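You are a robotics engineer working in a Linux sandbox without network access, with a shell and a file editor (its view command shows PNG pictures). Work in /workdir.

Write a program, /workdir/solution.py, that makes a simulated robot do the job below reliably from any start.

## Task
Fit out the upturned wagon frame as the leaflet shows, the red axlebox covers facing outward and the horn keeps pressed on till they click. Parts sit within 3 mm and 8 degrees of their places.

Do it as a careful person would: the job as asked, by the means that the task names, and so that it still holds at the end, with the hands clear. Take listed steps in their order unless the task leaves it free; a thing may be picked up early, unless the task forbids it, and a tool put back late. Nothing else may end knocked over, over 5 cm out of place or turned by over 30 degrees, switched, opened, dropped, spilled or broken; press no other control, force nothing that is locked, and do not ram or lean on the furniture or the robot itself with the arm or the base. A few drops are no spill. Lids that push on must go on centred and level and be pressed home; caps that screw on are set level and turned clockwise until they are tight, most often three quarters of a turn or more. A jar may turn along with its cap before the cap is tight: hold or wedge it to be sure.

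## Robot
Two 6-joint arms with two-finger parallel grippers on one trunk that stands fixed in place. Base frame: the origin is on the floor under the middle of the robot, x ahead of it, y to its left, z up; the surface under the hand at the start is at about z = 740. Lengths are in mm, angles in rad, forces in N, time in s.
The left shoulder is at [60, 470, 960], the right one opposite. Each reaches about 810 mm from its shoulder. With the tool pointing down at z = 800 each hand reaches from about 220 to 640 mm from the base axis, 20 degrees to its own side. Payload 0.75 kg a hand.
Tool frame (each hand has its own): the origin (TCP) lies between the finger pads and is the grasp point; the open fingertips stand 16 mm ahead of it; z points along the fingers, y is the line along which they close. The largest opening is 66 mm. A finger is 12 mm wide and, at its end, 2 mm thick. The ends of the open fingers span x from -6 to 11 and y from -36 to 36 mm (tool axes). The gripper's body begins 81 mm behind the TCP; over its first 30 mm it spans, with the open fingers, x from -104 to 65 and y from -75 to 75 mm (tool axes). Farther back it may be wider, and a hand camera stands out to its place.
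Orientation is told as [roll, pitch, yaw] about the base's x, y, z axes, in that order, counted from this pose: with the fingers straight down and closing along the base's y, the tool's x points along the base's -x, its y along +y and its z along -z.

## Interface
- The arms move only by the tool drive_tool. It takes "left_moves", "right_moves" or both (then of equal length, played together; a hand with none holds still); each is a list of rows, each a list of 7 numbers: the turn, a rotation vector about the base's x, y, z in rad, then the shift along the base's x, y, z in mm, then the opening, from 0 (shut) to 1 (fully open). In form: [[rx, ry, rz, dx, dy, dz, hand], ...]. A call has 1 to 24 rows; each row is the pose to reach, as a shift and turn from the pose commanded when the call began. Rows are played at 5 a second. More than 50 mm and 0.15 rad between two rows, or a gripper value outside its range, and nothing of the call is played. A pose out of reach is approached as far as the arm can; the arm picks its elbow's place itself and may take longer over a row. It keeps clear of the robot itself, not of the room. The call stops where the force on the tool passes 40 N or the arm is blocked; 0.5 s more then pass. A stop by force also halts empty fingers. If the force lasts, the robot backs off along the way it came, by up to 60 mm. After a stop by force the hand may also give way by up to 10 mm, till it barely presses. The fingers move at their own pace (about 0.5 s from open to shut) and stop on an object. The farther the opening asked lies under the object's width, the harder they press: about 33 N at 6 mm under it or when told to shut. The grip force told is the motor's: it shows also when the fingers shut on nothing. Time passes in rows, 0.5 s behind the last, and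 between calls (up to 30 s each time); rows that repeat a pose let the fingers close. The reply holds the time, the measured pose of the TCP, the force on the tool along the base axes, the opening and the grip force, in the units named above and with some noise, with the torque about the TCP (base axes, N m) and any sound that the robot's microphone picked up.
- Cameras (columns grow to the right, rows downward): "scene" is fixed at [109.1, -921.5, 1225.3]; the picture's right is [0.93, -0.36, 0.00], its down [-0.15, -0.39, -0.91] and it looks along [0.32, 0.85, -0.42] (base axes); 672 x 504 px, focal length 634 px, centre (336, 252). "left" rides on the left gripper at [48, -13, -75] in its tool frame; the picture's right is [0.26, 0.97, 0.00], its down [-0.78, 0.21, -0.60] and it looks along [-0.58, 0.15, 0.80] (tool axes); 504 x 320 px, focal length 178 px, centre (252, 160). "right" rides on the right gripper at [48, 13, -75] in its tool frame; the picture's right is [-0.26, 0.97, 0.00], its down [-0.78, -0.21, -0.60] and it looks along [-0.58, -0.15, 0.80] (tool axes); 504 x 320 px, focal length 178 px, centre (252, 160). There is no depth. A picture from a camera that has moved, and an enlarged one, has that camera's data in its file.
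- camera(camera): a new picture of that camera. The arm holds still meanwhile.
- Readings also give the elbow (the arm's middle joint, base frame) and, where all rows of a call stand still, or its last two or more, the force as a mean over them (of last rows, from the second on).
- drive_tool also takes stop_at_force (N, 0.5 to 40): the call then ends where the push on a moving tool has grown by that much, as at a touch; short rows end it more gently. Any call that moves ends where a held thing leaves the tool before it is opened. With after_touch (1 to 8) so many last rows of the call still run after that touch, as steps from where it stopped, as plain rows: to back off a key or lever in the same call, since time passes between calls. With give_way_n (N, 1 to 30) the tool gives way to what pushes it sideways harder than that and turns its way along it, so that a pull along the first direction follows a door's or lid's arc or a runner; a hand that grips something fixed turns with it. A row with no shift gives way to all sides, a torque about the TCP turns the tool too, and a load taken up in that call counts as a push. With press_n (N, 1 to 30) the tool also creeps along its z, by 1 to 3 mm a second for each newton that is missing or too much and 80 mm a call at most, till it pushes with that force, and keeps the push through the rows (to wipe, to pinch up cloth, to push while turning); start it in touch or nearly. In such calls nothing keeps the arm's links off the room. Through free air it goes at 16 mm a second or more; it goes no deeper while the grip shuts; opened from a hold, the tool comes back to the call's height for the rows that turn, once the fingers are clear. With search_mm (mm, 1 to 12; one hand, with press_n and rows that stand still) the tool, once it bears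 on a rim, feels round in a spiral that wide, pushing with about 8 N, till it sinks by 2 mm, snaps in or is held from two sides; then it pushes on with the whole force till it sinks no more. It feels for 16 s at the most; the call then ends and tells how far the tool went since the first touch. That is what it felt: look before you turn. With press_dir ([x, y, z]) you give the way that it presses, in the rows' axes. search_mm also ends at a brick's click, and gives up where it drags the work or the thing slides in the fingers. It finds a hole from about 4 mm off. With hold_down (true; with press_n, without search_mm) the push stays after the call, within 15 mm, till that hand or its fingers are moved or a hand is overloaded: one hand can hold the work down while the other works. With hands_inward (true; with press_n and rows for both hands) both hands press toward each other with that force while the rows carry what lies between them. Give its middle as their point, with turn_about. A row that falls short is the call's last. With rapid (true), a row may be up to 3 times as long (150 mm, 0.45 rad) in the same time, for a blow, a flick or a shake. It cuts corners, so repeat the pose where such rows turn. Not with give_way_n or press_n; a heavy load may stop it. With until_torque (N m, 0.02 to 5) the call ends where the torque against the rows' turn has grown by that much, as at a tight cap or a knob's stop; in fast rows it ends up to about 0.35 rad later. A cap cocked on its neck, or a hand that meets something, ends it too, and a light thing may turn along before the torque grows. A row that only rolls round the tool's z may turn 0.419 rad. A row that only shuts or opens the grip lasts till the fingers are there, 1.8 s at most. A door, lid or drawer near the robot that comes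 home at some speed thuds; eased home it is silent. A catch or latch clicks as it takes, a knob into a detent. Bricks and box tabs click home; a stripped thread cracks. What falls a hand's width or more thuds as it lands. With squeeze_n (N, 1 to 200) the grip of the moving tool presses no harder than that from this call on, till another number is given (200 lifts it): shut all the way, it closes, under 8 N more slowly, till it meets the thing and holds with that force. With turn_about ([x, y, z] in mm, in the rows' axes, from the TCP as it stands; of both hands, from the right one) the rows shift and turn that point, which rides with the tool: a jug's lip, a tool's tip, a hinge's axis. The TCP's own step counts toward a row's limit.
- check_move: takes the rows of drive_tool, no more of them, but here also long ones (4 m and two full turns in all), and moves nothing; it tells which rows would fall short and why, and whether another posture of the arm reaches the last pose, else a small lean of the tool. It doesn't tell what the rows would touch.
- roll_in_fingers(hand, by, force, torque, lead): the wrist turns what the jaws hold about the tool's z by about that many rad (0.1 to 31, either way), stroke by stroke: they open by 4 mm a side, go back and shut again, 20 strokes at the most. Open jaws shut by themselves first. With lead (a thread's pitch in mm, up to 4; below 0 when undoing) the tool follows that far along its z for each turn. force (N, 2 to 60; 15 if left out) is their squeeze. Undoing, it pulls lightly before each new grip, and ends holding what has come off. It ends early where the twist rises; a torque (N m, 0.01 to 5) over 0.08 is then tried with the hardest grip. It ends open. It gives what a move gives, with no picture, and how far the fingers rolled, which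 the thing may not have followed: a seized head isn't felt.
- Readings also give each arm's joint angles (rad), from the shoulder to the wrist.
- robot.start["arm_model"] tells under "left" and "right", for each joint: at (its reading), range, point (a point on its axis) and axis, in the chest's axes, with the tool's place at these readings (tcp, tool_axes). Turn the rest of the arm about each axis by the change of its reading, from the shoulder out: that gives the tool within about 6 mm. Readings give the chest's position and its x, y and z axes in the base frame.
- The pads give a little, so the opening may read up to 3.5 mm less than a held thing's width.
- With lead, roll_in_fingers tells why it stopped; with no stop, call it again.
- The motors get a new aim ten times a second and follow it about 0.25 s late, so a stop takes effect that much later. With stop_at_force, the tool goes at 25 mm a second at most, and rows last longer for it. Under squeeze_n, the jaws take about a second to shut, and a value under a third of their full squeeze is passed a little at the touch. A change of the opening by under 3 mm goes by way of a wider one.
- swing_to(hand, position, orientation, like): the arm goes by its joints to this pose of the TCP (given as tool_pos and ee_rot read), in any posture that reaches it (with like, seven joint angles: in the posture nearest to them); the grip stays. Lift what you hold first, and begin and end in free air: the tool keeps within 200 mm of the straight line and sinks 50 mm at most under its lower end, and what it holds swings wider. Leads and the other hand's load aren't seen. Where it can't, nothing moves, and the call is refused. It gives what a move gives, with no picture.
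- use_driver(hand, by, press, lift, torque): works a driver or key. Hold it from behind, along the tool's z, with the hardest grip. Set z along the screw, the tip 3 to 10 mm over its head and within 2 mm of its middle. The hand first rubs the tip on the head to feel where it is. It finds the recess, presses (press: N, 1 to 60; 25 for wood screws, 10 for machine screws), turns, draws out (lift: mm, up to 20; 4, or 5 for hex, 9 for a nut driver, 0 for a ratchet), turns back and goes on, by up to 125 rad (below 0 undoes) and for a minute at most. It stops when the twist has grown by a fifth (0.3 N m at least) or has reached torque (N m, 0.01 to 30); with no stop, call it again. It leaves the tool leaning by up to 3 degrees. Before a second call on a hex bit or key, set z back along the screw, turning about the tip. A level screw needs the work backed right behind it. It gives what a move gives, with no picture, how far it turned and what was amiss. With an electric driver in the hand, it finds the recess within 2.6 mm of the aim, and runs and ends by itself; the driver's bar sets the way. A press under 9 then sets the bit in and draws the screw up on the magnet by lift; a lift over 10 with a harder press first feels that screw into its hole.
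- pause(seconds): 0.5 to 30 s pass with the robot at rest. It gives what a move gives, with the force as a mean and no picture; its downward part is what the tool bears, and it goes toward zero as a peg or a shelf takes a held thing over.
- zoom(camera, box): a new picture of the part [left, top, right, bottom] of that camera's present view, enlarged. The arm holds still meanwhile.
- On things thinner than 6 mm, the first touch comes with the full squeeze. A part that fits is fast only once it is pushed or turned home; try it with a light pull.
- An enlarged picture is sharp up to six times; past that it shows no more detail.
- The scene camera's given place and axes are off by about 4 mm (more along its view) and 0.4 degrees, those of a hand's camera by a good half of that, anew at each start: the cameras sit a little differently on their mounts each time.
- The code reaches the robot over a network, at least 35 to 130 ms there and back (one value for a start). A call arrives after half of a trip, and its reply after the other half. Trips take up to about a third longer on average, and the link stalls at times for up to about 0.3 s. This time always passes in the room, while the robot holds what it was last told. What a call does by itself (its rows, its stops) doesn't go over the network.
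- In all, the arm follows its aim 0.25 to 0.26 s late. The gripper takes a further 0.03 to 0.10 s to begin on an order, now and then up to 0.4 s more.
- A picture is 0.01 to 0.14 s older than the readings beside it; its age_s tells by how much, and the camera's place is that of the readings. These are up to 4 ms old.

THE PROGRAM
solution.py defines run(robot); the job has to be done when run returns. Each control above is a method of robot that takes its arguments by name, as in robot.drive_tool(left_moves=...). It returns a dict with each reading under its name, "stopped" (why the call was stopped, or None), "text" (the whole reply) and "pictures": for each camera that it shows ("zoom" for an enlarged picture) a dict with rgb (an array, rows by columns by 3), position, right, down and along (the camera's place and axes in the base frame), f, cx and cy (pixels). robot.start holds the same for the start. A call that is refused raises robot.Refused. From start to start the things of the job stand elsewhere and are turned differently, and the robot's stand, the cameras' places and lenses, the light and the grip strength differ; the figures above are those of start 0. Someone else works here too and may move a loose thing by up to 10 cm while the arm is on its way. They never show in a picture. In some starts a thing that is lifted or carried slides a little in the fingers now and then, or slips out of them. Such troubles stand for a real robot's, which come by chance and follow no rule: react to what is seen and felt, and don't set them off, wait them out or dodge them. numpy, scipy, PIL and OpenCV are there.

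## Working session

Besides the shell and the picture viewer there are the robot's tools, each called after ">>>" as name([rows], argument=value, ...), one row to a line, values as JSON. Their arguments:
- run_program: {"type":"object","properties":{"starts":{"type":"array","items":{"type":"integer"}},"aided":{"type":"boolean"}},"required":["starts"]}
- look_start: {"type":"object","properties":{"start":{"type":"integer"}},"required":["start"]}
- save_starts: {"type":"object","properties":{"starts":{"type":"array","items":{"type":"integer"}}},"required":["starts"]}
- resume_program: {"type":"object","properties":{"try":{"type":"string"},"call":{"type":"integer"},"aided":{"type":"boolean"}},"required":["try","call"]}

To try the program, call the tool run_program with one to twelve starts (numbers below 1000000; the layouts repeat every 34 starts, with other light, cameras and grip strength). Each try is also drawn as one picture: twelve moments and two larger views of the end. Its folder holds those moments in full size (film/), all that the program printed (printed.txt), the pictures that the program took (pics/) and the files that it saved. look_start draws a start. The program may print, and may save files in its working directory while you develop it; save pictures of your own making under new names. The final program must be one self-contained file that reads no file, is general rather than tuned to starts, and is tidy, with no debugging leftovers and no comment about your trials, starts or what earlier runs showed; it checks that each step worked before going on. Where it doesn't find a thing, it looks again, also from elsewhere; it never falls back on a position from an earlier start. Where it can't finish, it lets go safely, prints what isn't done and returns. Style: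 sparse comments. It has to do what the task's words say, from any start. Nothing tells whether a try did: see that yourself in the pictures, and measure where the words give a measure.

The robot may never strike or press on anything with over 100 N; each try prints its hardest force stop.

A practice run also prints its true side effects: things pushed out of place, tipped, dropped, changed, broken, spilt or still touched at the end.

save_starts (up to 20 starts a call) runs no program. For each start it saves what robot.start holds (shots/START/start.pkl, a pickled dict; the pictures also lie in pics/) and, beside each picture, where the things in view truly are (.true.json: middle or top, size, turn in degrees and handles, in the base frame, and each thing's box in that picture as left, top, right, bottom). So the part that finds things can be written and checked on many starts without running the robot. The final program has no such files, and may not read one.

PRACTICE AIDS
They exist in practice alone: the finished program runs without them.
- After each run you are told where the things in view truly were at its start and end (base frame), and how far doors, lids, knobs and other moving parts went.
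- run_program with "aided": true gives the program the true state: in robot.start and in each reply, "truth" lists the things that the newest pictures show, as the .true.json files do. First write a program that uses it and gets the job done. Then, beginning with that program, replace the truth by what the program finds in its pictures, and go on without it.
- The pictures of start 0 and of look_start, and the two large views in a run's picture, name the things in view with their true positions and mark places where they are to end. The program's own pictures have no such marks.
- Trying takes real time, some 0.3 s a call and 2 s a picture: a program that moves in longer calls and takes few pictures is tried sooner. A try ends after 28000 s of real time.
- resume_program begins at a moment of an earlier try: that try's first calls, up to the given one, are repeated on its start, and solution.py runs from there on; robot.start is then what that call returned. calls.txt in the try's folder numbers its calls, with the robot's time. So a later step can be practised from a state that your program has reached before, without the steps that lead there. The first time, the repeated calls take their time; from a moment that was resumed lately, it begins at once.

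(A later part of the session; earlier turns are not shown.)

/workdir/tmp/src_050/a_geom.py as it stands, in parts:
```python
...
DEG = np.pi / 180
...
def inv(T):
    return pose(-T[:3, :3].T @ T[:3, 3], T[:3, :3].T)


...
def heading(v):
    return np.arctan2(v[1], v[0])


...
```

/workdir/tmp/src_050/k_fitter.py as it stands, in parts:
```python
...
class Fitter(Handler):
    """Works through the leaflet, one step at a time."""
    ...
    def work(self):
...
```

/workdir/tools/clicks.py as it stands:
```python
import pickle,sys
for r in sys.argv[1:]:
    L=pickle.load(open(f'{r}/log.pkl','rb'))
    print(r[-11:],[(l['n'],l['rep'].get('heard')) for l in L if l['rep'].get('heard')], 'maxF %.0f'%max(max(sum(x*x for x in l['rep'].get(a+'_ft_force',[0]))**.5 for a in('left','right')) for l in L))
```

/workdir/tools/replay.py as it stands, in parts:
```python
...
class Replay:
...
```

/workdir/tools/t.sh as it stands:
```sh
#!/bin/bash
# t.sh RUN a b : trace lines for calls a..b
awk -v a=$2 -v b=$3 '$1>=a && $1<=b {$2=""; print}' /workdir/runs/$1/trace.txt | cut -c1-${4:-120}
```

>>> run_program(starts=[69,72,87,77,74,51,52,54,55])

```text
start 69: the program ran to its end; ended at 1827 s after 1517 calls; force stops 0; side effects: none; picture: runs/050_start69/film.png
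truly, at the start (base frame, mm): wagon frame middle [535.0, 6.0, 774.0], turned -82.0 degrees; axlebox middle [588.0, -226.0, 760.0], turned 131.0 degrees; buffer middle [348.0, 338.0, 762.0], turned 3.0 degrees; axle spring middle [332.0, -100.0, 749.0], turned -84.0 degrees; axlebox middle [298.0, -181.0, 750.0], turned 177.0 degrees; buffer middle [353.0, 244.0, 762.0], turned 3.0 degrees; axle spring middle [383.0, -292.0, 759.0], turned -175.0 degrees; axlebox middle [672.0, -351.0, 750.0], turned -105.0 degrees; buffer middle [405.0, 356.0, 762.0], turned -177.0 degrees; axle spring middle [352.0, -31.0, 749.0], turned -13.0 degrees; axlebox middle [401.0, -67.0, 750.0], turned -62.0 degrees; buffer middle [410.0, 261.0, 762.0], turned -177.0 degrees; wheelset middle [532.0, 356.0, 781.0], turned -87.0 degrees; wheelset middle [537.0, 256.0, 781.0], turned -87.0 degrees; brake cylinder middle [565.0, -335.0, 771.0], turned -112.0 degrees; horn keep middle [323.0, -291.0, 746.0], turned -90.0 degrees
truly, at the end (base frame, mm): wagon frame middle [374.0, -47.0, 774.0], turned -91.0 degrees; buffer middle [420.0, 87.0, 759.0], turned 173.0 degrees; axlebox middle [443.0, 17.0, 790.0], turned 89.0 degrees; buffer middle [328.0, -181.0, 759.0], turned -161.0 degrees; axlebox middle [305.0, -111.0, 790.0], turned -91.0 degrees; buffer middle [332.0, 88.0, 759.0], turned -7.0 degrees; axlebox middle [308.0, 19.0, 790.0], turned -91.0 degrees; buffer middle [416.0, -183.0, 759.0], turned 5.0 degrees; wheelset middle [375.0, 17.0, 792.0], turned -91.0 degrees; wheelset middle [372.0, -112.0, 792.0], turned -91.0 degrees; brake cylinder middle [373.0, -47.0, 767.0], turned -39.0 degrees; horn keep middle [307.0, -111.0, 807.0], turned -91.0 degrees; horn keep middle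 [309.0, 19.0, 807.0], turned -91.0 degrees; horn keep middle [441.0, 17.0, 807.0], turned -91.0 degrees; horn keep middle [439.0, -113.0, 807.0], turned -91.0 degrees; axlebox board middle [480.0, -325.0, 748.0], turned -90.0 degrees
All parts are fitted, and all keeps have clicked.

cpu 114 rss 261

start 72: the program ran to its end; ended at 2060 s after 1617 calls; force stops 0; side effects: none; picture: runs/050_start72/film.png
truly, at the start (base frame, mm): wagon frame middle [512.0, -19.0, 774.0], turned -91.0 degrees; axle spring middle [642.0, -250.0, 749.0], turned 167.0 degrees; axlebox middle [372.0, -391.0, 760.0], turned 46.0 degrees; buffer middle [341.0, 331.0, 762.0], turned 11.0 degrees; axle spring middle [567.0, -381.0, 759.0], turned 120.0 degrees; axlebox middle [470.0, -371.0, 760.0], turned -13.0 degrees; buffer middle [358.0, 237.0, 762.0], turned 11.0 degrees; axle spring middle [404.0, -138.0, 749.0], turned -161.0 degrees; axlebox middle [507.0, -203.0, 756.0], turned 62.0 degrees; buffer middle [395.0, 355.0, 762.0], turned -169.0 degrees; axle spring middle [319.0, -389.0, 746.0], turned -88.0 degrees; axlebox middle [331.0, -286.0, 760.0], turned -80.0 degrees; buffer middle [413.0, 262.0, 762.0], turned -169.0 degrees; wheelset middle [520.0, 373.0, 781.0], turned -79.0 degrees; wheelset middle [539.0, 274.0, 781.0], turned -79.0 degrees; brake cylinder middle [360.0, -197.0, 765.0], turned -108.0 degrees
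truly, at the end (base frame, mm): wagon frame middle [378.0, -40.0, 774.0], turned -89.0 degrees; buffer middle [330.0, 94.0, 759.0], turned 162.0 degrees; axlebox middle [312.0, -107.0, 790.0], turned -89.0 degrees; buffer middle [419.0, 96.0, 759.0], turned 161.0 degrees; buffer middle [425.0, -174.0, 759.0], turned 22.0 degrees; axlebox middle [443.0, 27.0, 790.0], turned 91.0 degrees; buffer middle [337.0, -176.0, 759.0], turned 22.0 degrees; wheelset middle [375.0, 25.0, 792.0], turned -89.0 degrees; wheelset middle [379.0, -106.0, 792.0], turned -89.0 degrees; horn keep middle [313.0, -106.0, 807.0], turned -89.0 degrees; horn keep middle [442.0, 27.0, 807.0], turned 91.0 degrees; axlebox board middle [480.0, -325.0, 748.0], turned -90.0 degrees; wheel board middle [466.0, 311.0, 747.0], turned -79.0 degrees
All parts are fitted, and all keeps have clicked.
224 274s the frame has been moved; 387 518s left arm: stopped in row 7 (left hand): the held thing left t
cpu 130 rss 270

start 87: the program ran to its end; ended at 2474 s after 1887 calls; force stops 0; side effects: none; picture: runs/050_start87/film.png
truly, at the start (base frame, mm): wagon frame middle [583.0, 146.0, 774.0], turned -92.0 degrees; axle spring middle [350.0, -169.0, 749.0], turned 162.0 degrees; axlebox middle [733.0, -261.0, 750.0], turned 92.0 degrees; buffer middle [408.0, 519.0, 762.0], turned -7.0 degrees; axle spring middle [368.0, -93.0, 749.0], turned -174.0 degrees; axlebox middle [652.0, -311.0, 760.0], turned -91.0 degrees; buffer middle [397.0, 425.0, 762.0], turned -7.0 degrees; axle spring middle [428.0, 87.0, 749.0], turned -56.0 degrees; axlebox middle [621.0, -378.0, 750.0], turned -179.0 degrees; buffer middle [468.0, 527.0, 762.0], turned 173.0 degrees; axle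 spring middle [366.0, 6.0, 749.0], turned 157.0 degrees; axlebox middle [499.0, -264.0, 760.0], turned -5.0 degrees; buffer middle [456.0, 432.0, 762.0], turned 173.0 degrees; wheelset middle [592.0, 505.0, 781.0], turned -97.0 degrees; wheelset middle [580.0, 406.0, 781.0], turned -97.0 degrees; brake cylinder middle [613.0, -71.0, 757.0], turned 7.0 degrees
truly, at the end (base frame, mm): wagon frame middle [461.0, 30.0, 774.0], turned -24.0 degrees; axlebox middle [429.0, 118.0, 790.0], turned 156.0 degrees; buffer middle [356.0, 124.0, 759.0], turned -120.0 degrees; axlebox middle [494.0, -57.0, 790.0], turned -24.0 degrees; buffer middle [567.0, -65.0, 759.0], turned -93.0 degrees; axlebox middle [375.0, -5.0, 790.0], turned -23.0 degrees; buffer middle [602.0, 16.0, 759.0], turned 73.0 degrees; axlebox middle [548.0, 65.0, 790.0], turned 156.0 degrees; buffer middle [320.0, 43.0, 759.0], turned 47.0 degrees; wheelset middle [521.0, 5.0, 792.0], turned -24.0 degrees; wheelset middle [403.0, 57.0, 792.0], turned -24.0 degrees; brake cylinder middle [462.0, 30.0, 767.0], turned 59.0 degrees; horn keep middle [547.0, 64.0, 807.0], turned -24.0 degrees; horn keep middle [428.0, 116.0, 807.0], turned 156.0 degrees; horn keep middle [375.0, -5.0, 807.0], turned -24.0 degrees; horn keep middle [494.0, -57.0, 807.0], turned -24.0 degrees
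All parts are fitted, and all keeps have clicked.

cpu 127 rss 283

start 77: the program ran to its end; ended at 1650 s after 1399 calls; force stops 0; side effects: none; picture: runs/050_start77/film.png
truly, at the start (base frame, mm): wagon frame middle [454.0, -66.0, 774.0], turned -85.0 degrees; axle spring middle [523.0, -253.0, 749.0], turned -1.0 degrees; axlebox middle [370.0, -495.0, 750.0], turned 1.0 degrees; buffer middle [404.0, 329.0, 762.0], turned 0.0 degrees; axle spring middle [572.0, -371.0, 759.0], turned 169.0 degrees; axlebox middle [613.0, -238.0, 750.0], turned -114.0 degrees; buffer middle [404.0, 234.0, 762.0], turned 0.0 degrees; axle spring middle [459.0, -334.0, 759.0], turned 148.0 degrees; axlebox middle [743.0, -314.0, 750.0], turned 136.0 degrees; buffer middle [462.0, 344.0, 762.0], turned -180.0 degrees; axle spring middle [385.0, -359.0, 759.0], turned -126.0 degrees; axlebox middle [674.0, -227.0, 750.0], turned 74.0 degrees; buffer middle [462.0, 249.0, 762.0], turned -180.0 degrees; wheelset middle [588.0, 338.0, 781.0], turned -90.0 degrees; wheelset middle [588.0, 238.0, 781.0], turned -90.0 degrees; brake cylinder middle [624.0, -453.0, 771.0], turned 103.0 degrees
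truly, at the end (base frame, mm): wagon frame middle [415.0, -73.0, 774.0], turned -102.0 degrees; buffer middle [487.0, 49.0, 759.0], turned 148.0 degrees; axlebox middle [364.0, 5.0, 790.0], turned -102.0 degrees; buffer middle [401.0, 68.0, 759.0], turned 8.0 degrees; axlebox middle [336.0, -123.0, 790.0], turned -102.0 degrees; buffer middle [344.0, -195.0, 759.0], turned 147.0 degrees; axlebox middle [468.0, -151.0, 790.0], turned 78.0 degrees; buffer middle [430.0, -214.0, 759.0], turned 8.0 degrees; wheelset middle [403.0, -137.0, 792.0], turned -102.0 degrees; wheelset middle [429.0, -10.0, 792.0], turned -102.0 degrees; brake cylinder middle [415.0, -73.0, 767.0], turned 161.0 degrees; horn keep middle [337.0, -122.0, 807.0], turned -102.0 degrees; horn keep middle [365.0, 5.0, 807.0], turned -102.0 degrees; horn keep middle [466.0, -150.0, 807.0], turned -102.0 degrees; axlebox board middle [531.0, -375.0, 748.0], turned -90.0 degrees; wheel board middle [523.0, 287.0, 747.0], turned -90.0 degrees
All parts are fitted, and all keeps have clicked.

cpu 96 rss 254

start 74: the program ran to its end; ended at 1636 s after 1415 calls; force stops 0; side effects: none; picture: runs/050_start74/film.png
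truly, at the start (base frame, mm): wagon frame middle [535.0, 34.0, 774.0], turned -85.0 degrees; axle spring middle [533.0, -348.0, 759.0], turned 12.0 degrees; axlebox middle [417.0, -398.0, 760.0], turned 79.0 degrees; buffer middle [342.0, 393.0, 762.0], turned 4.0 degrees; axle spring middle [613.0, -227.0, 759.0], turned 79.0 degrees; axlebox middle [464.0, -285.0, 760.0], turned -155.0 degrees; buffer middle [350.0, 299.0, 762.0], turned 4.0 degrees; axle spring middle [300.0, -85.0, 749.0], turned 135.0 degrees; axlebox middle [329.0, -127.0, 750.0], turned -122.0 degrees; buffer middle [399.0, 412.0, 762.0], turned -175.0 degrees; axle spring middle [392.0, -291.0, 759.0], turned -147.0 degrees; axlebox middle [399.0, -79.0, 750.0], turned 16.0 degrees; buffer middle [406.0, 318.0, 762.0], turned -175.0 degrees; wheelset middle [525.0, 416.0, 781.0], turned -86.0 degrees; wheelset middle [533.0, 316.0, 781.0], turned -86.0 degrees; brake cylinder middle [427.0, -196.0, 761.0], turned -166.0 degrees
truly, at the end (base frame, mm): wagon frame middle [376.0, -41.0, 774.0], turned -84.0 degrees; axlebox middle [437.0, 30.0, 790.0], turned 96.0 degrees; buffer middle [319.0, 88.0, 759.0], turned 165.0 degrees; axlebox middle [315.0, -113.0, 790.0], turned -84.0 degrees; buffer middle [433.0, -171.0, 759.0], turned -168.0 degrees; axle spring middle [448.0, -100.0, 771.0], turned -3.0 degrees; axlebox middle [303.0, 16.0, 790.0], turned -84.0 degrees; buffer middle [345.0, -180.0, 759.0], turned 165.0 degrees; axlebox middle [449.0, -100.0, 790.0], turned 96.0 degrees; buffer middle [407.0, 98.0, 759.0], turned -1.0 degrees; wheelset middle [369.0, 23.0, 792.0], turned 96.0 degrees; wheelset middle [382.0, -107.0, 792.0], turned 96.0 degrees; brake cylinder middle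 [376.0, -42.0, 767.0], turned -131.0 degrees; horn keep middle [436.0, 30.0, 807.0], turned -84.0 degrees; horn keep middle [304.0, 17.0, 807.0], turned -84.0 degrees; horn keep middle [448.0, -100.0, 807.0], turned -84.0 degrees
All parts are fitted, and all keeps have clicked.

cpu 97 rss 299

start 51: the program ran to its end; ended at 2014 s after 1598 calls; force stops 0; side effects: none; picture: runs/050_start51/film.png
truly, at the start (base frame, mm): wagon frame middle [541.0, 21.0, 774.0], turned -87.0 degrees; axle spring middle [355.0, 51.0, 749.0], turned 146.0 degrees; axlebox middle [587.0, -429.0, 760.0], turned -27.0 degrees; buffer middle [333.0, 368.0, 762.0], turned 1.0 degrees; axle spring middle [422.0, -32.0, 749.0], turned 116.0 degrees; axlebox middle [557.0, -199.0, 750.0], turned 83.0 degrees; buffer middle [335.0, 273.0, 762.0], turned 1.0 degrees; axle spring middle [440.0, -186.0, 749.0], turned -167.0 degrees; axlebox middle [353.0, -278.0, 760.0], turned 177.0 degrees; buffer middle [391.0, 384.0, 762.0], turned -179.0 degrees; axle spring middle [479.0, -266.0, 759.0], turned 116.0 degrees; axlebox middle [404.0, -106.0, 750.0], turned -161.0 degrees; buffer middle [393.0, 289.0, 762.0], turned -179.0 degrees; wheelset middle [518.0, 380.0, 781.0], turned -89.0 degrees; wheelset middle [520.0, 280.0, 781.0], turned -89.0 degrees; brake cylinder middle [379.0, -460.0, 761.0], turned 53.0 degrees
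truly, at the end (base frame, mm): wagon frame middle [372.0, -51.0, 774.0], turned -87.0 degrees; axle spring middle [435.0, 17.0, 771.0], turned -161.0 degrees; axlebox middle [442.0, -113.0, 790.0], turned 93.0 degrees; buffer middle [322.0, 82.0, 759.0], turned 162.0 degrees; axlebox middle [308.0, -119.0, 790.0], turned -87.0 degrees; buffer middle [334.0, -188.0, 759.0], turned -157.0 degrees; axle spring middle [441.0, -113.0, 771.0], turned -61.0 degrees; axlebox middle [302.0, 10.0, 790.0], turned -87.0 degrees; buffer middle [422.0, -184.0, 759.0], turned 23.0 degrees; axlebox middle [437.0, 16.0, 790.0], turned 93.0 degrees; buffer middle [410.0, 86.0, 759.0], turned -4.0 degrees; wheelset middle [374.0, -117.0, 792.0], turned 93.0 degrees; wheelset middle [370.0, 13.0, 792.0], turned -87.0 degrees; brake cylinder middle [372.0, -52.0, 767.0], turned 34.0 degrees; horn keep middle [309.0, -119.0, 807.0], turned -87.0 degrees; horn keep middle [435.0, 17.0, 807.0], turned -87.0 degrees
All parts are fitted, and all keeps have clicked.
47 65s the views of the frame don't agree; 94 138s the views of the frame don't agree; 448 619s the frame has been moved
cpu 117 rss 315

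start 52: the program ran to its end; ended at 1725 s after 1497 calls; force stops 0; side effects: none; picture: runs/050_start52/film.png
truly, at the start (base frame, mm): wagon frame middle [399.0, 9.0, 774.0], turned -91.0 degrees; axlebox middle [530.0, -193.0, 750.0], turned -121.0 degrees; buffer middle [335.0, 379.0, 762.0], turned 4.0 degrees; axlebox middle [535.0, -377.0, 760.0], turned 130.0 degrees; buffer middle [341.0, 284.0, 762.0], turned 4.0 degrees; axle spring middle [465.0, -204.0, 746.0], turned 4.0 degrees; axlebox middle [614.0, -229.0, 760.0], turned 47.0 degrees; buffer middle [392.0, 397.0, 762.0], turned -176.0 degrees; axle spring middle [515.0, 77.0, 749.0], turned 44.0 degrees; axlebox middle [512.0, 1.0, 750.0], turned -133.0 degrees; buffer middle [398.0, 302.0, 762.0], turned -176.0 degrees; wheelset middle [518.0, 399.0, 781.0], turned -86.0 degrees; wheelset middle [525.0, 299.0, 781.0], turned -86.0 degrees; brake cylinder middle [314.0, -454.0, 761.0], turned 65.0 degrees; horn keep middle [579.0, -166.0, 746.0], turned -107.0 degrees; horn keep middle [360.0, -374.0, 756.0], turned -144.0 degrees
truly, at the end (base frame, mm): wagon frame middle [375.0, -42.0, 774.0], turned -92.0 degrees; axlebox middle [440.0, -109.0, 790.0], turned 88.0 degrees; buffer middle [326.0, -175.0, 759.0], turned -161.0 degrees; axlebox middle [309.0, 25.0, 790.0], turned -92.0 degrees; buffer middle [414.0, -178.0, 759.0], turned -22.0 degrees; axlebox middle [444.0, 21.0, 790.0], turned 88.0 degrees; buffer middle [423.0, 91.0, 759.0], turned -22.0 degrees; axlebox middle [305.0, -105.0, 790.0], turned -92.0 degrees; buffer middle [335.0, 94.0, 759.0], turned -22.0 degrees; wheelset middle [371.0, -107.0, 792.0], turned -92.0 degrees; wheelset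 middle [376.0, 23.0, 792.0], turned 88.0 degrees; brake cylinder middle [374.0, -42.0, 767.0], turned -14.0 degrees; horn keep middle [306.0, -105.0, 807.0], turned 88.0 degrees; horn keep middle [443.0, 21.0, 807.0], turned -91.0 degrees; horn keep middle [438.0, -109.0, 807.0], turned 88.0 degrees; horn keep middle [311.0, 25.0, 807.0], turned 88.0 degrees
All parts are fitted, and all keeps have clicked.
1273 1507s the keep has been moved
cpu 94 rss 266

start 54: the program ran to its end; ended at 1844 s after 1495 calls; force stops 0; side effects: none; picture: runs/050_start54/film.png
truly, at the start (base frame, mm): wagon frame middle [576.0, -39.0, 774.0], turned -90.0 degrees; axle spring middle [519.0, -246.0, 749.0], turned -50.0 degrees; axlebox middle [383.0, -93.0, 750.0], turned 57.0 degrees; buffer middle [405.0, 366.0, 762.0], turned -8.0 degrees; axle spring middle [410.0, -300.0, 759.0], turned 1.0 degrees; axlebox middle [692.0, -440.0, 755.0], turned 2.0 degrees; buffer middle [392.0, 272.0, 762.0], turned -8.0 degrees; axle spring middle [360.0, -148.0, 749.0], turned -55.0 degrees; axlebox middle [467.0, -196.0, 750.0], turned -80.0 degrees; buffer middle [464.0, 372.0, 762.0], turned 172.0 degrees; axle spring middle [687.0, -385.0, 749.0], turned -161.0 degrees; axlebox middle [644.0, -512.0, 749.0], turned -33.0 degrees; buffer middle [451.0, 278.0, 762.0], turned 172.0 degrees; wheelset middle [588.0, 348.0, 781.0], turned -98.0 degrees; wheelset middle [575.0, 249.0, 781.0], turned -98.0 degrees; brake cylinder middle [455.0, -387.0, 771.0], turned 65.0 degrees
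truly, at the end (base frame, mm): wagon frame middle [407.0, -89.0, 774.0], turned -97.0 degrees; axlebox middle [482.0, -33.0, 790.0], turned 83.0 degrees; buffer middle [380.0, 50.0, 759.0], turned 154.0 degrees; axlebox middle [331.0, -145.0, 790.0], turned -97.0 degrees; buffer middle [467.0, 39.0, 759.0], turned 166.0 degrees; axlebox middle [348.0, -16.0, 790.0], turned -97.0 degrees; buffer middle [346.0, -217.0, 759.0], turned -1.0 degrees; buffer middle [433.0, -228.0, 759.0], turned 13.0 degrees; wheelset middle [415.0, -25.0, 792.0], turned -97.0 degrees; wheelset middle [399.0, -154.0, 792.0], turned -97.0 degrees; brake cylinder middle [407.0, -89.0, 767.0], turned 50.0 degrees; horn keep middle [333.0, -145.0, 807.0], turned 83.0 degrees; horn keep middle [349.0, -16.0, 807.0], turned -97.0 degrees; horn keep middle [480.0, -33.0, 807.0], turned -97.0 degrees; horn keep middle [464.0, -162.0, 807.0], turned 83.0 degrees; axlebox board middle [529.0, -375.0, 748.0], turned -90.0 degrees
All parts are fitted, and all keeps have clicked.

cpu 107 rss 265

start 55: the program ran to its end; ended at 2454 s after 2168 calls; force stops 0; side effects: none; picture: runs/050_start55/film.png
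truly, at the start (base frame, mm): wagon frame middle [518.0, 126.0, 774.0], turned 92.0 degrees; axlebox middle [413.0, -359.0, 750.0], turned 151.0 degrees; buffer middle [360.0, 472.0, 762.0], turned 2.0 degrees; axle spring middle [453.0, -130.0, 759.0], turned -63.0 degrees; axlebox middle [376.0, 118.0, 750.0], turned 176.0 degrees; buffer middle [364.0, 377.0, 762.0], turned 2.0 degrees; axle spring middle [611.0, -169.0, 759.0], turned 29.0 degrees; axlebox middle [520.0, -181.0, 760.0], turned 162.0 degrees; buffer middle [417.0, 489.0, 762.0], turned -178.0 degrees; axle spring middle [507.0, -98.0, 746.0], turned -3.0 degrees; axlebox middle [677.0, -155.0, 750.0], turned -40.0 degrees; buffer middle [421.0, 394.0, 762.0], turned -178.0 degrees; wheelset middle [544.0, 487.0, 781.0], turned -88.0 degrees; wheelset middle [548.0, 387.0, 781.0], turned -88.0 degrees; brake cylinder middle [310.0, -287.0, 761.0], turned 82.0 degrees; horn keep middle [374.0, -189.0, 756.0], turned 119.0 degrees
truly, at the end (base frame, mm): wagon frame middle [426.0, 70.0, 774.0], turned 119.0 degrees; axlebox middle [454.0, 160.0, 790.0], turned 118.0 degrees; buffer middle [323.0, 167.0, 759.0], turned -171.0 degrees; buffer middle [529.0, -28.0, 759.0], turned -145.0 degrees; axlebox middle [398.0, -19.0, 790.0], turned -61.0 degrees; buffer middle [400.0, 210.0, 759.0], turned 8.0 degrees; axlebox middle [516.0, 45.0, 790.0], turned 118.0 degrees; buffer middle [451.0, -69.0, 759.0], turned 49.0 degrees; wheelset middle [458.0, 14.0, 792.0], turned 118.0 degrees; wheelset middle [396.0, 128.0, 792.0], turned -62.0 degrees; brake cylinder middle [426.0, 70.0, 767.0], turned -95.0 degrees; horn keep middle [399.0, -19.0, 807.0], turned 119.0 degrees; horn keep middle [515.0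, 44.0, 807.0], turned -61.0 degrees; horn keep middle [453.0, 159.0, 807.0], turned 119.0 degrees; horn keep middle [337.0, 95.0, 807.0], turned 119.0 degrees; wheel board middle [481.0, 434.0, 747.0], turned -88.0 degrees
All parts are fitted, and all keeps have clicked.
838 944s the cylinder doesn't go in; 1517 1694s the axlebox has slipped; 1776 2009s right arm: stopped in row 5 (right hand): the held thing le
cpu 138 rss 270
```

```bash
cd /workdir; OMP_NUM_THREADS=1 python tools/clicks.py runs/050_start*; cat tools/keeps.py | head -30; tools/t.sh 050_start51 0 150 | cut -c1-160 | head -20
```

```text
050_start51 [(1417, 'snap'), (1467, 'snap'), (1517, 'snap'), (1558, 'snap')] maxF 25
050_start52 [(1219, 'snap'), (1265, 'snap'), (1384, 'snap'), (1419, 'snap')] maxF 26
050_start54 [(1236, 'snap'), (1305, 'snap'), (1344, 'snap'), (1410, 'snap')] maxF 26
050_start55 [(1822, 'snap'), (1880, 'snap'), (1913, 'snap'), (2089, 'snap')] maxF 31
050_start69 [(1290, 'snap'), (1325, 'snap'), (1358, 'snap'), (1458, 'snap')] maxF 26
050_start72 [(1415, 'snap'), (1454, 'snap'), (1489, 'snap'), (1558, 'snap')] maxF 26
050_start74 [(1220, 'snap'), (1254, 'snap'), (1290, 'snap'), (1358, 'snap')] maxF 24
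050_start77 [(1220, 'snap'), (1260, 'snap'), (1294, 'snap'), (1337, 'snap')] maxF 28
050_start87 [(1391, 'snap'), (1461, 'snap'), (1728, 'snap'), (1809, 'snap')] maxF 38
exec(open('/workdir/tools/off.py').read())
rows=[]
for r in sys.argv[1:]:
    run=os.path.basename(r); L=getlog(run); S=states(run); T=[l.split() for l in open(r+'/trace.txt')]
    kind=None
    for i,w in enumerate(T):
        if w[2]=='plan': kind,idx=w[3],w[4]
        if w[2]=='lined': lined=True
        if w[2] in('plan','aside','push','fetch'): lined=False
        if kind=='keep' and lined and w[2]=='press' and T[i+1][2]!='press':
            n=int(w[0]); J=load(f'{run}/S{min([s for s in S if s>n] or [S[-1]])}'); e=L[n]
            arm=J.arms['right_moves' in e['args']]; arm.note(e['rep']); B=J.bench
            P=at(arm.T,finger_skin(arm.width))
            wh=[(SHAPES['wheelset'],B.frame@p) for p in PLACES['wheelset']]
            rows.append((clearance(P,wh),run[9:],n,idx,arm.name[0],arm.width,angle(arm.T[:3,2],-Z)/DEG,clearance(P,[(FRAME,B.frame)]),arm.force[2],' '.join(w[3:])))
    _L.clear()
rows.sort()
for x in rows[:16]+rows[16::6]: print('wheel %.1f %s:%d k%s %s w%.0f tilt %.0f frame %.1f F %.1f %s'%x)
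print(np.quantile([x[8] for x in rows],[0,.25,.5,.75,.9,1]))
47  TROUBLE the views of the frame don't agree
94  TROUBLE the views of the frame don't agree
```

View /workdir/runs/050_start72/film.png

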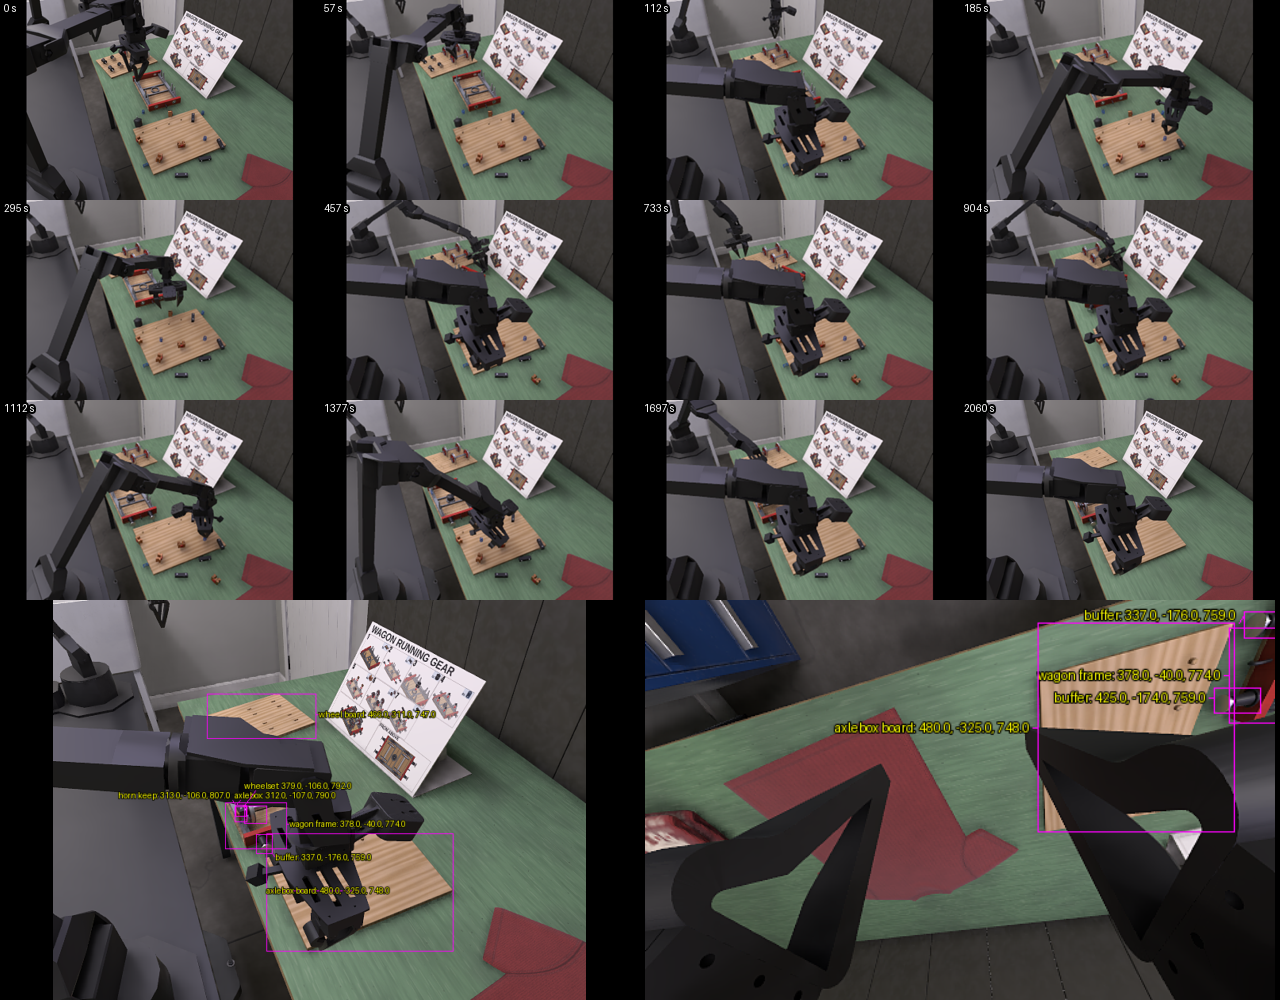

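```bash
cd /workdir && cat src/e_calibration.py; cat tools/replay.py; cat tools/off.py | head -50
```

```text
# ---------------------------------------------------------------- calibration

TABLE = 740.0


def on_table(x, y, yaw):
    return pose((x, y, TABLE), about_z(yaw))


def fit_told(arm, readings, views):
    """The told places of the camera and of the tool differ by one shift in the room and one on the hand."""
    rows = np.vstack([np.c_[np.eye(3), T[:3, :3]] for T in readings] + [0.15 * np.eye(3, 6)])
    gaps = np.ravel([view.source["position"] - T[:3, 3] for T, view in zip(readings, views)] + [0 * Z])
    both = np.linalg.lstsq(rows, gaps, rcond=None)[0]
    arm.told_shift, arm.told_mount = both[:3], pose(both[3:], arm.told_mount[:3, :3])


def fit_mount(arm, views):
    """Finds where the camera sits on the hand from the outline of the open fingers."""
    tips = Shape([(at(T, shape.solids[0].corners), "black") for shape, T in fingers_at(np.eye(4), OPEN)])
    tips.round[:] = True
    tips.rank[tips.P[:, 2] < -24] = np.inf
    views = [view.seen_from(arm.told_mount) for view in views]
    prior, home = belief(3, 0.1), np.eye(4)
    best = Fit(home)
    for shift in sorted(itertools.product((-4, 0, 4), repeat=3), key=norm):
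        found = fit(tips, pose(shift), views, prior=prior, reaches=(14, 9, 5, 3, 2), anchor=home, gap=5)
        best = max(best, found, key=lambda f: f.score)
        if best.score > 0.94:
            break
    arm.mount = arm.finger_mount = inv(best.T) @ arm.told_mount
    return best


def fit_offsets(sightings, targets):
    """Sets the joints' offsets so that the sightings (arm, view, target's name, fit) agree on things flat on the table.
    Corrects the targets' poses too, and tells how far off each sighting remains."""
    arms, names = list(dict.fromkeys(s[0] for s in sightings)), list(dict.fromkeys(s[2] for s in sightings))
    floor = np.diag(np.r_[[0.2] * 3, [0.07 * DEG] * 3] ** 2)
    scales = [np.linalg.inv(np.linalg.cholesky(np.linalg.inv(s[3].info + belief(50, 50)) + floor)) for s in sightings]

    def unpack(x):
        for arm, own in zip(arms, x[:8 * len(arms)].reshape(-1, 8)):
            arm.offsets = own[:6].copy()
            arm.mount = pose(12 * Z, rot([*own[6:], 0])) @ pose(-12 * Z) @ arm.finger_mount
        targets.update({name: on_table(*place) for name, place in zip(names, x[8 * len(arms):].reshape(-1, 3))})

    def misses(x):
        unpack(x)
        out = [scale @ step_to(found.T, view.T @ inv(arm.forward(view.q + arm.offsets) @ arm.mount) @ targets[name])
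               for (arm, view, name, found), scale in zip(sightings, scales)]
        return np.r_[np.ravel(out), x[:8 * len(arms)] / np.tile([1, 1, 1, 3, 3, 3, 0.2, 0.2], len(arms)) / DEG]

    start = np.r_[np.ravel([[*arm.offsets, 0, 0] for arm in arms]),
                  np.ravel([[*targets[name][:2, 3], heading(targets[name][:, 0])] for name in names])]
    result = least_squares(misses, start, x_scale="jac", loss="soft_l1", f_scale=2, ftol=1e-4)
    return norm(misses(result.x)[:6 * len(sightings)].reshape(-1, 6), axis=1)
# replay.py RUN ncalls : feeds logged replies to the present code (valid while the calls keep their order)
exec(open('/workdir/tools/off.py').read())
import resource
rss=lambda:resource.getrusage(resource.RUSAGE_SELF).ru_maxrss//1024
class Stop(Exception): pass
class Replay:
    class Refused(Exception): pass
    def __init__(s,run,last):
        s.L=getlog(run); s.start=Fake([s.L[0]],run).start; s.n=0; s.last=last; s.m=0
    def __getattr__(s,name):
        def call(**a):
            s.n+=1
            if rss()>s.m+15: s.m=rss(); print('call',s.n,'rss',s.m,'cpu %.0f'%time.process_time(),s.L.get(s.n-1,{}).get('stack'))
            if s.n>s.last or s.L[s.n]['name']!=name: raise Stop(s.n)
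            e=s.L[s.n]; r=dict(e['rep'])
            if 'file' in e: r['pictures']={c:{**p,'rgb':cv2.imread(e['file'])[:,:,::-1].copy()} for c,p in e['pics'].items()}
            return r
        return call
if __name__=='__main__':
    print('import',rss())
    R=Replay(sys.argv[1],int(sys.argv[2])); J=Fitter(R)
    if len(sys.argv)<4:
        def trace(*a): pass
    try: J.work()
    except Stop as e: print('stop',e,rss(),time.process_time())
exec(open('/workdir/tools/dev.py').read())
def trace(*a): print(*a)
force=lambda A:0*Z
class R0: Refused=KeyboardInterrupt
def load(fn,cls=None):
    S=pickle.load(open('/workdir/runs/'+fn+'.pkl','rb')); r=R0(); r.start=S['start']; J=(cls or Fitter)(r)
    for A,d in zip(J.arms,S['arms']):
        A.__dict__.update(d); A.load=A.load and Part(*A.load[:2])
    J.__dict__.update(S.get('own',dict(surveyed=True))); J.busy=J.arms[S.get('busy',1)]; J.bench.__dict__.update(S['bench']); P=[]
    for d in J.bench.parts: P.append(Part(d['kind'],d['T'])); P[-1].__dict__.update(d)
    J.bench.parts=P; J.bench.stalls=J.bench.stalls or [p.T for p in P if p.kind=="wheelset"]
    return J
def plan_view(B,frames=(),marks=(),txt=''):
    s=2.4; im=np.full((int(700/s),int(1300/s),3),40,np.uint8); px=lambda p:(int((650-p[1])/s),int((880-p[0])/s))
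    xs=np.arange(880,180,-s)[:im.shape[0]];ys=np.arange(650,-650,-s)[:im.shape[1]]
    G=np.stack([*np.meshgrid(xs,ys,indexing='ij')],-1); im[B.inside(G)>0]=(60,90,60)
    poly=lambda P,c:cv2.polylines(im,[cv2.convexHull(np.array([px(p) for p in P]))],True,c)
    for y in(470,-470): cv2.circle(im,px((60,y)),int(540/s),(120,120,120),1)
    for sh,T in B.fixtures(): poly(at(T,sh.hull),(150,200,220))
    for k,F in enumerate([B.frame,*frames]): poly(at(F,rim(125,78)),[(0,0,255),(0,255,255),(255,255,0),(255,0,255)][k%4])
    for p in B.parts: poly(at(p.T,p.shape.hull),{'spring':(255,150,0),'axlebox':(0,165,255)}.get(p.kind,(255,255,255)))
    for m in marks: cv2.circle(im,px(m),7,(0,0,255),1)
    cv2.putText(im,txt,(4,16),0,.5,(255,255,255),1); return im
def states(run): return sorted(int(os.path.basename(f)[1:-4]) for f in glob.glob(f'/workdir/runs/{run}/S*.pkl'))
def lines(run,key): return [(int(l.split()[0]),l.strip()) for l in open(f'/workdir/runs/{run}/trace.txt') if key in l]
_L={}
def getlog(run):
    if run not in _L:
        L=pickle.load(open(f'/workdir/runs/{run}/log.pkl','rb')); E=[l for l in L if l['name'] in('camera','zoom')]
        F=[f for f in sorted(glob.glob(f'/workdir/runs/{run}/pics/*.png'),key=lambda f:int(os.path.basename(f).split('_')[0])) if not os.path.basename(f).startswith('000_')]
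        for e,f in zip(E,F[len(F)-len(E):]): e['file']=f
        _L[run]={l['n']:l for l in L}
    return _L[run]
def getview(run,n):
    e=getlog(run)[n]; p=dict(list(e['pics'].values())[0]); p['rgb']=cv2.imread(e['file'])[:,:,::-1].copy()
    v=View(p,e['cam'],fingers_at(e['tool'],e['width']),e['gains']); v.tool=e['tool']; v.source=p; v.q=e['q']; return v
```

```bash
cd /workdir && cat > tmp/r51.py <<'E'
import sys
run,last=sys.argv[1],int(sys.argv[2])
__name__='x'
exec(open('/workdir/tools/replay.py').read())
np.set_printoptions(precision=1,suppress=True,linewidth=160)
_fo=fit_offsets
def fit_offsets(s,t):
    m=_fo(s,t)
    if len(s)==12:
        print('misses',m,'scores',np.array([x[3].score*10 for x in s]))
        for a in dict.fromkeys(x[0] for x in s): print('  ',a.name,a.offsets/DEG,(inv(a.told_mount)@a.mount)[:3,3])
        print('  frame',t['frame'][:3,3],heading(t['frame'][:,0])/DEG)
    return m
R=Replay(run,last); J=Fitter(R)
try: J.work()
except Stop as e: print('stop',e)
E
OMP_NUM_THREADS=1 python tmp/r51.py 050_start51 150 | grep -v "^call"
```

```text
Traceback (most recent call last):
  File "/workdir/tmp/r51.py", line 14, in <module>
    R=Replay(run,last); J=Fitter(R)
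  File "<string>", line 9, in __init__
  File "<string>", line 29, in getlog
FileNotFoundError: [Errno 2] No such file or directory: '/workdir/runs/<function run at 0x7ff8035a31a0>/log.pkl'
```

```bash
cd /workdir && sed -i 's/^run,last=.*$//; s/Replay(run,last)/Replay(sys.argv[1],int(sys.argv[2]))/' tmp/r51.py && OMP_NUM_THREADS=1 python tmp/r51.py 050_start51 150 | grep -v "^call"
```

```text
misses [ 1.5  1.5  2.1  2.3  1.6  0.6  7.2 21.2  7.7 20.5  4.2  2.3] scores [8.2 8.3 8.3 8.5 8.7 8.7 8.1 6.9 8.8 7.1 8.6 8.8]
   left [-0.4  0.  -0.4 -1.  -1.4 -0.6] [0.3 3.4 5. ]
   right [-0.7 -0.1  0.4 -0.2  0.7  1.5] [ 0.1 -2.2 -1.6]
  frame [543.   14.6 740. ] -88.03282367481903
TROUBLE the views of the frame don't agree
misses [ 1.4  1.1  1.5  1.4  1.5  1.4  3.2  4.4 19.  24.5  2.4  2. ] scores [8.5 8.4 8.4 8.6 8.7 8.7 8.2 8.4 7.3 7.2 8.6 8.9]
   left [-0.4 -0.  -0.3 -1.1 -1.4 -0.8] [0.2 4.  4.1]
   right [-0.5 -0.2  0.6 -0.6  0.6  1.5] [ 0.5 -1.9 -2. ]
  frame [542.6  14.8 740. ] 92.27909317535764
TROUBLE the views of the frame don't agree
misses [1.2 1.5 8.9 1.5 2.4 1.2 2.6 1.7 1.1 2.  1.6 1. ] scores [8.4 8.4 7.3 8.7 8.6 8.8 8.3 8.4 8.7 8.5 8.5 8.8]
   left [-0.4  0.1 -0.6 -1.  -1.3 -0.8] [0.2 3.5 4.9]
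   right [-0.5 -0.   0.4 -0.7  0.5  1.5] [ 0.6 -2.4 -1.3]
  frame [543.7  15.  740. ] 92.23583819984172
stop 151
```

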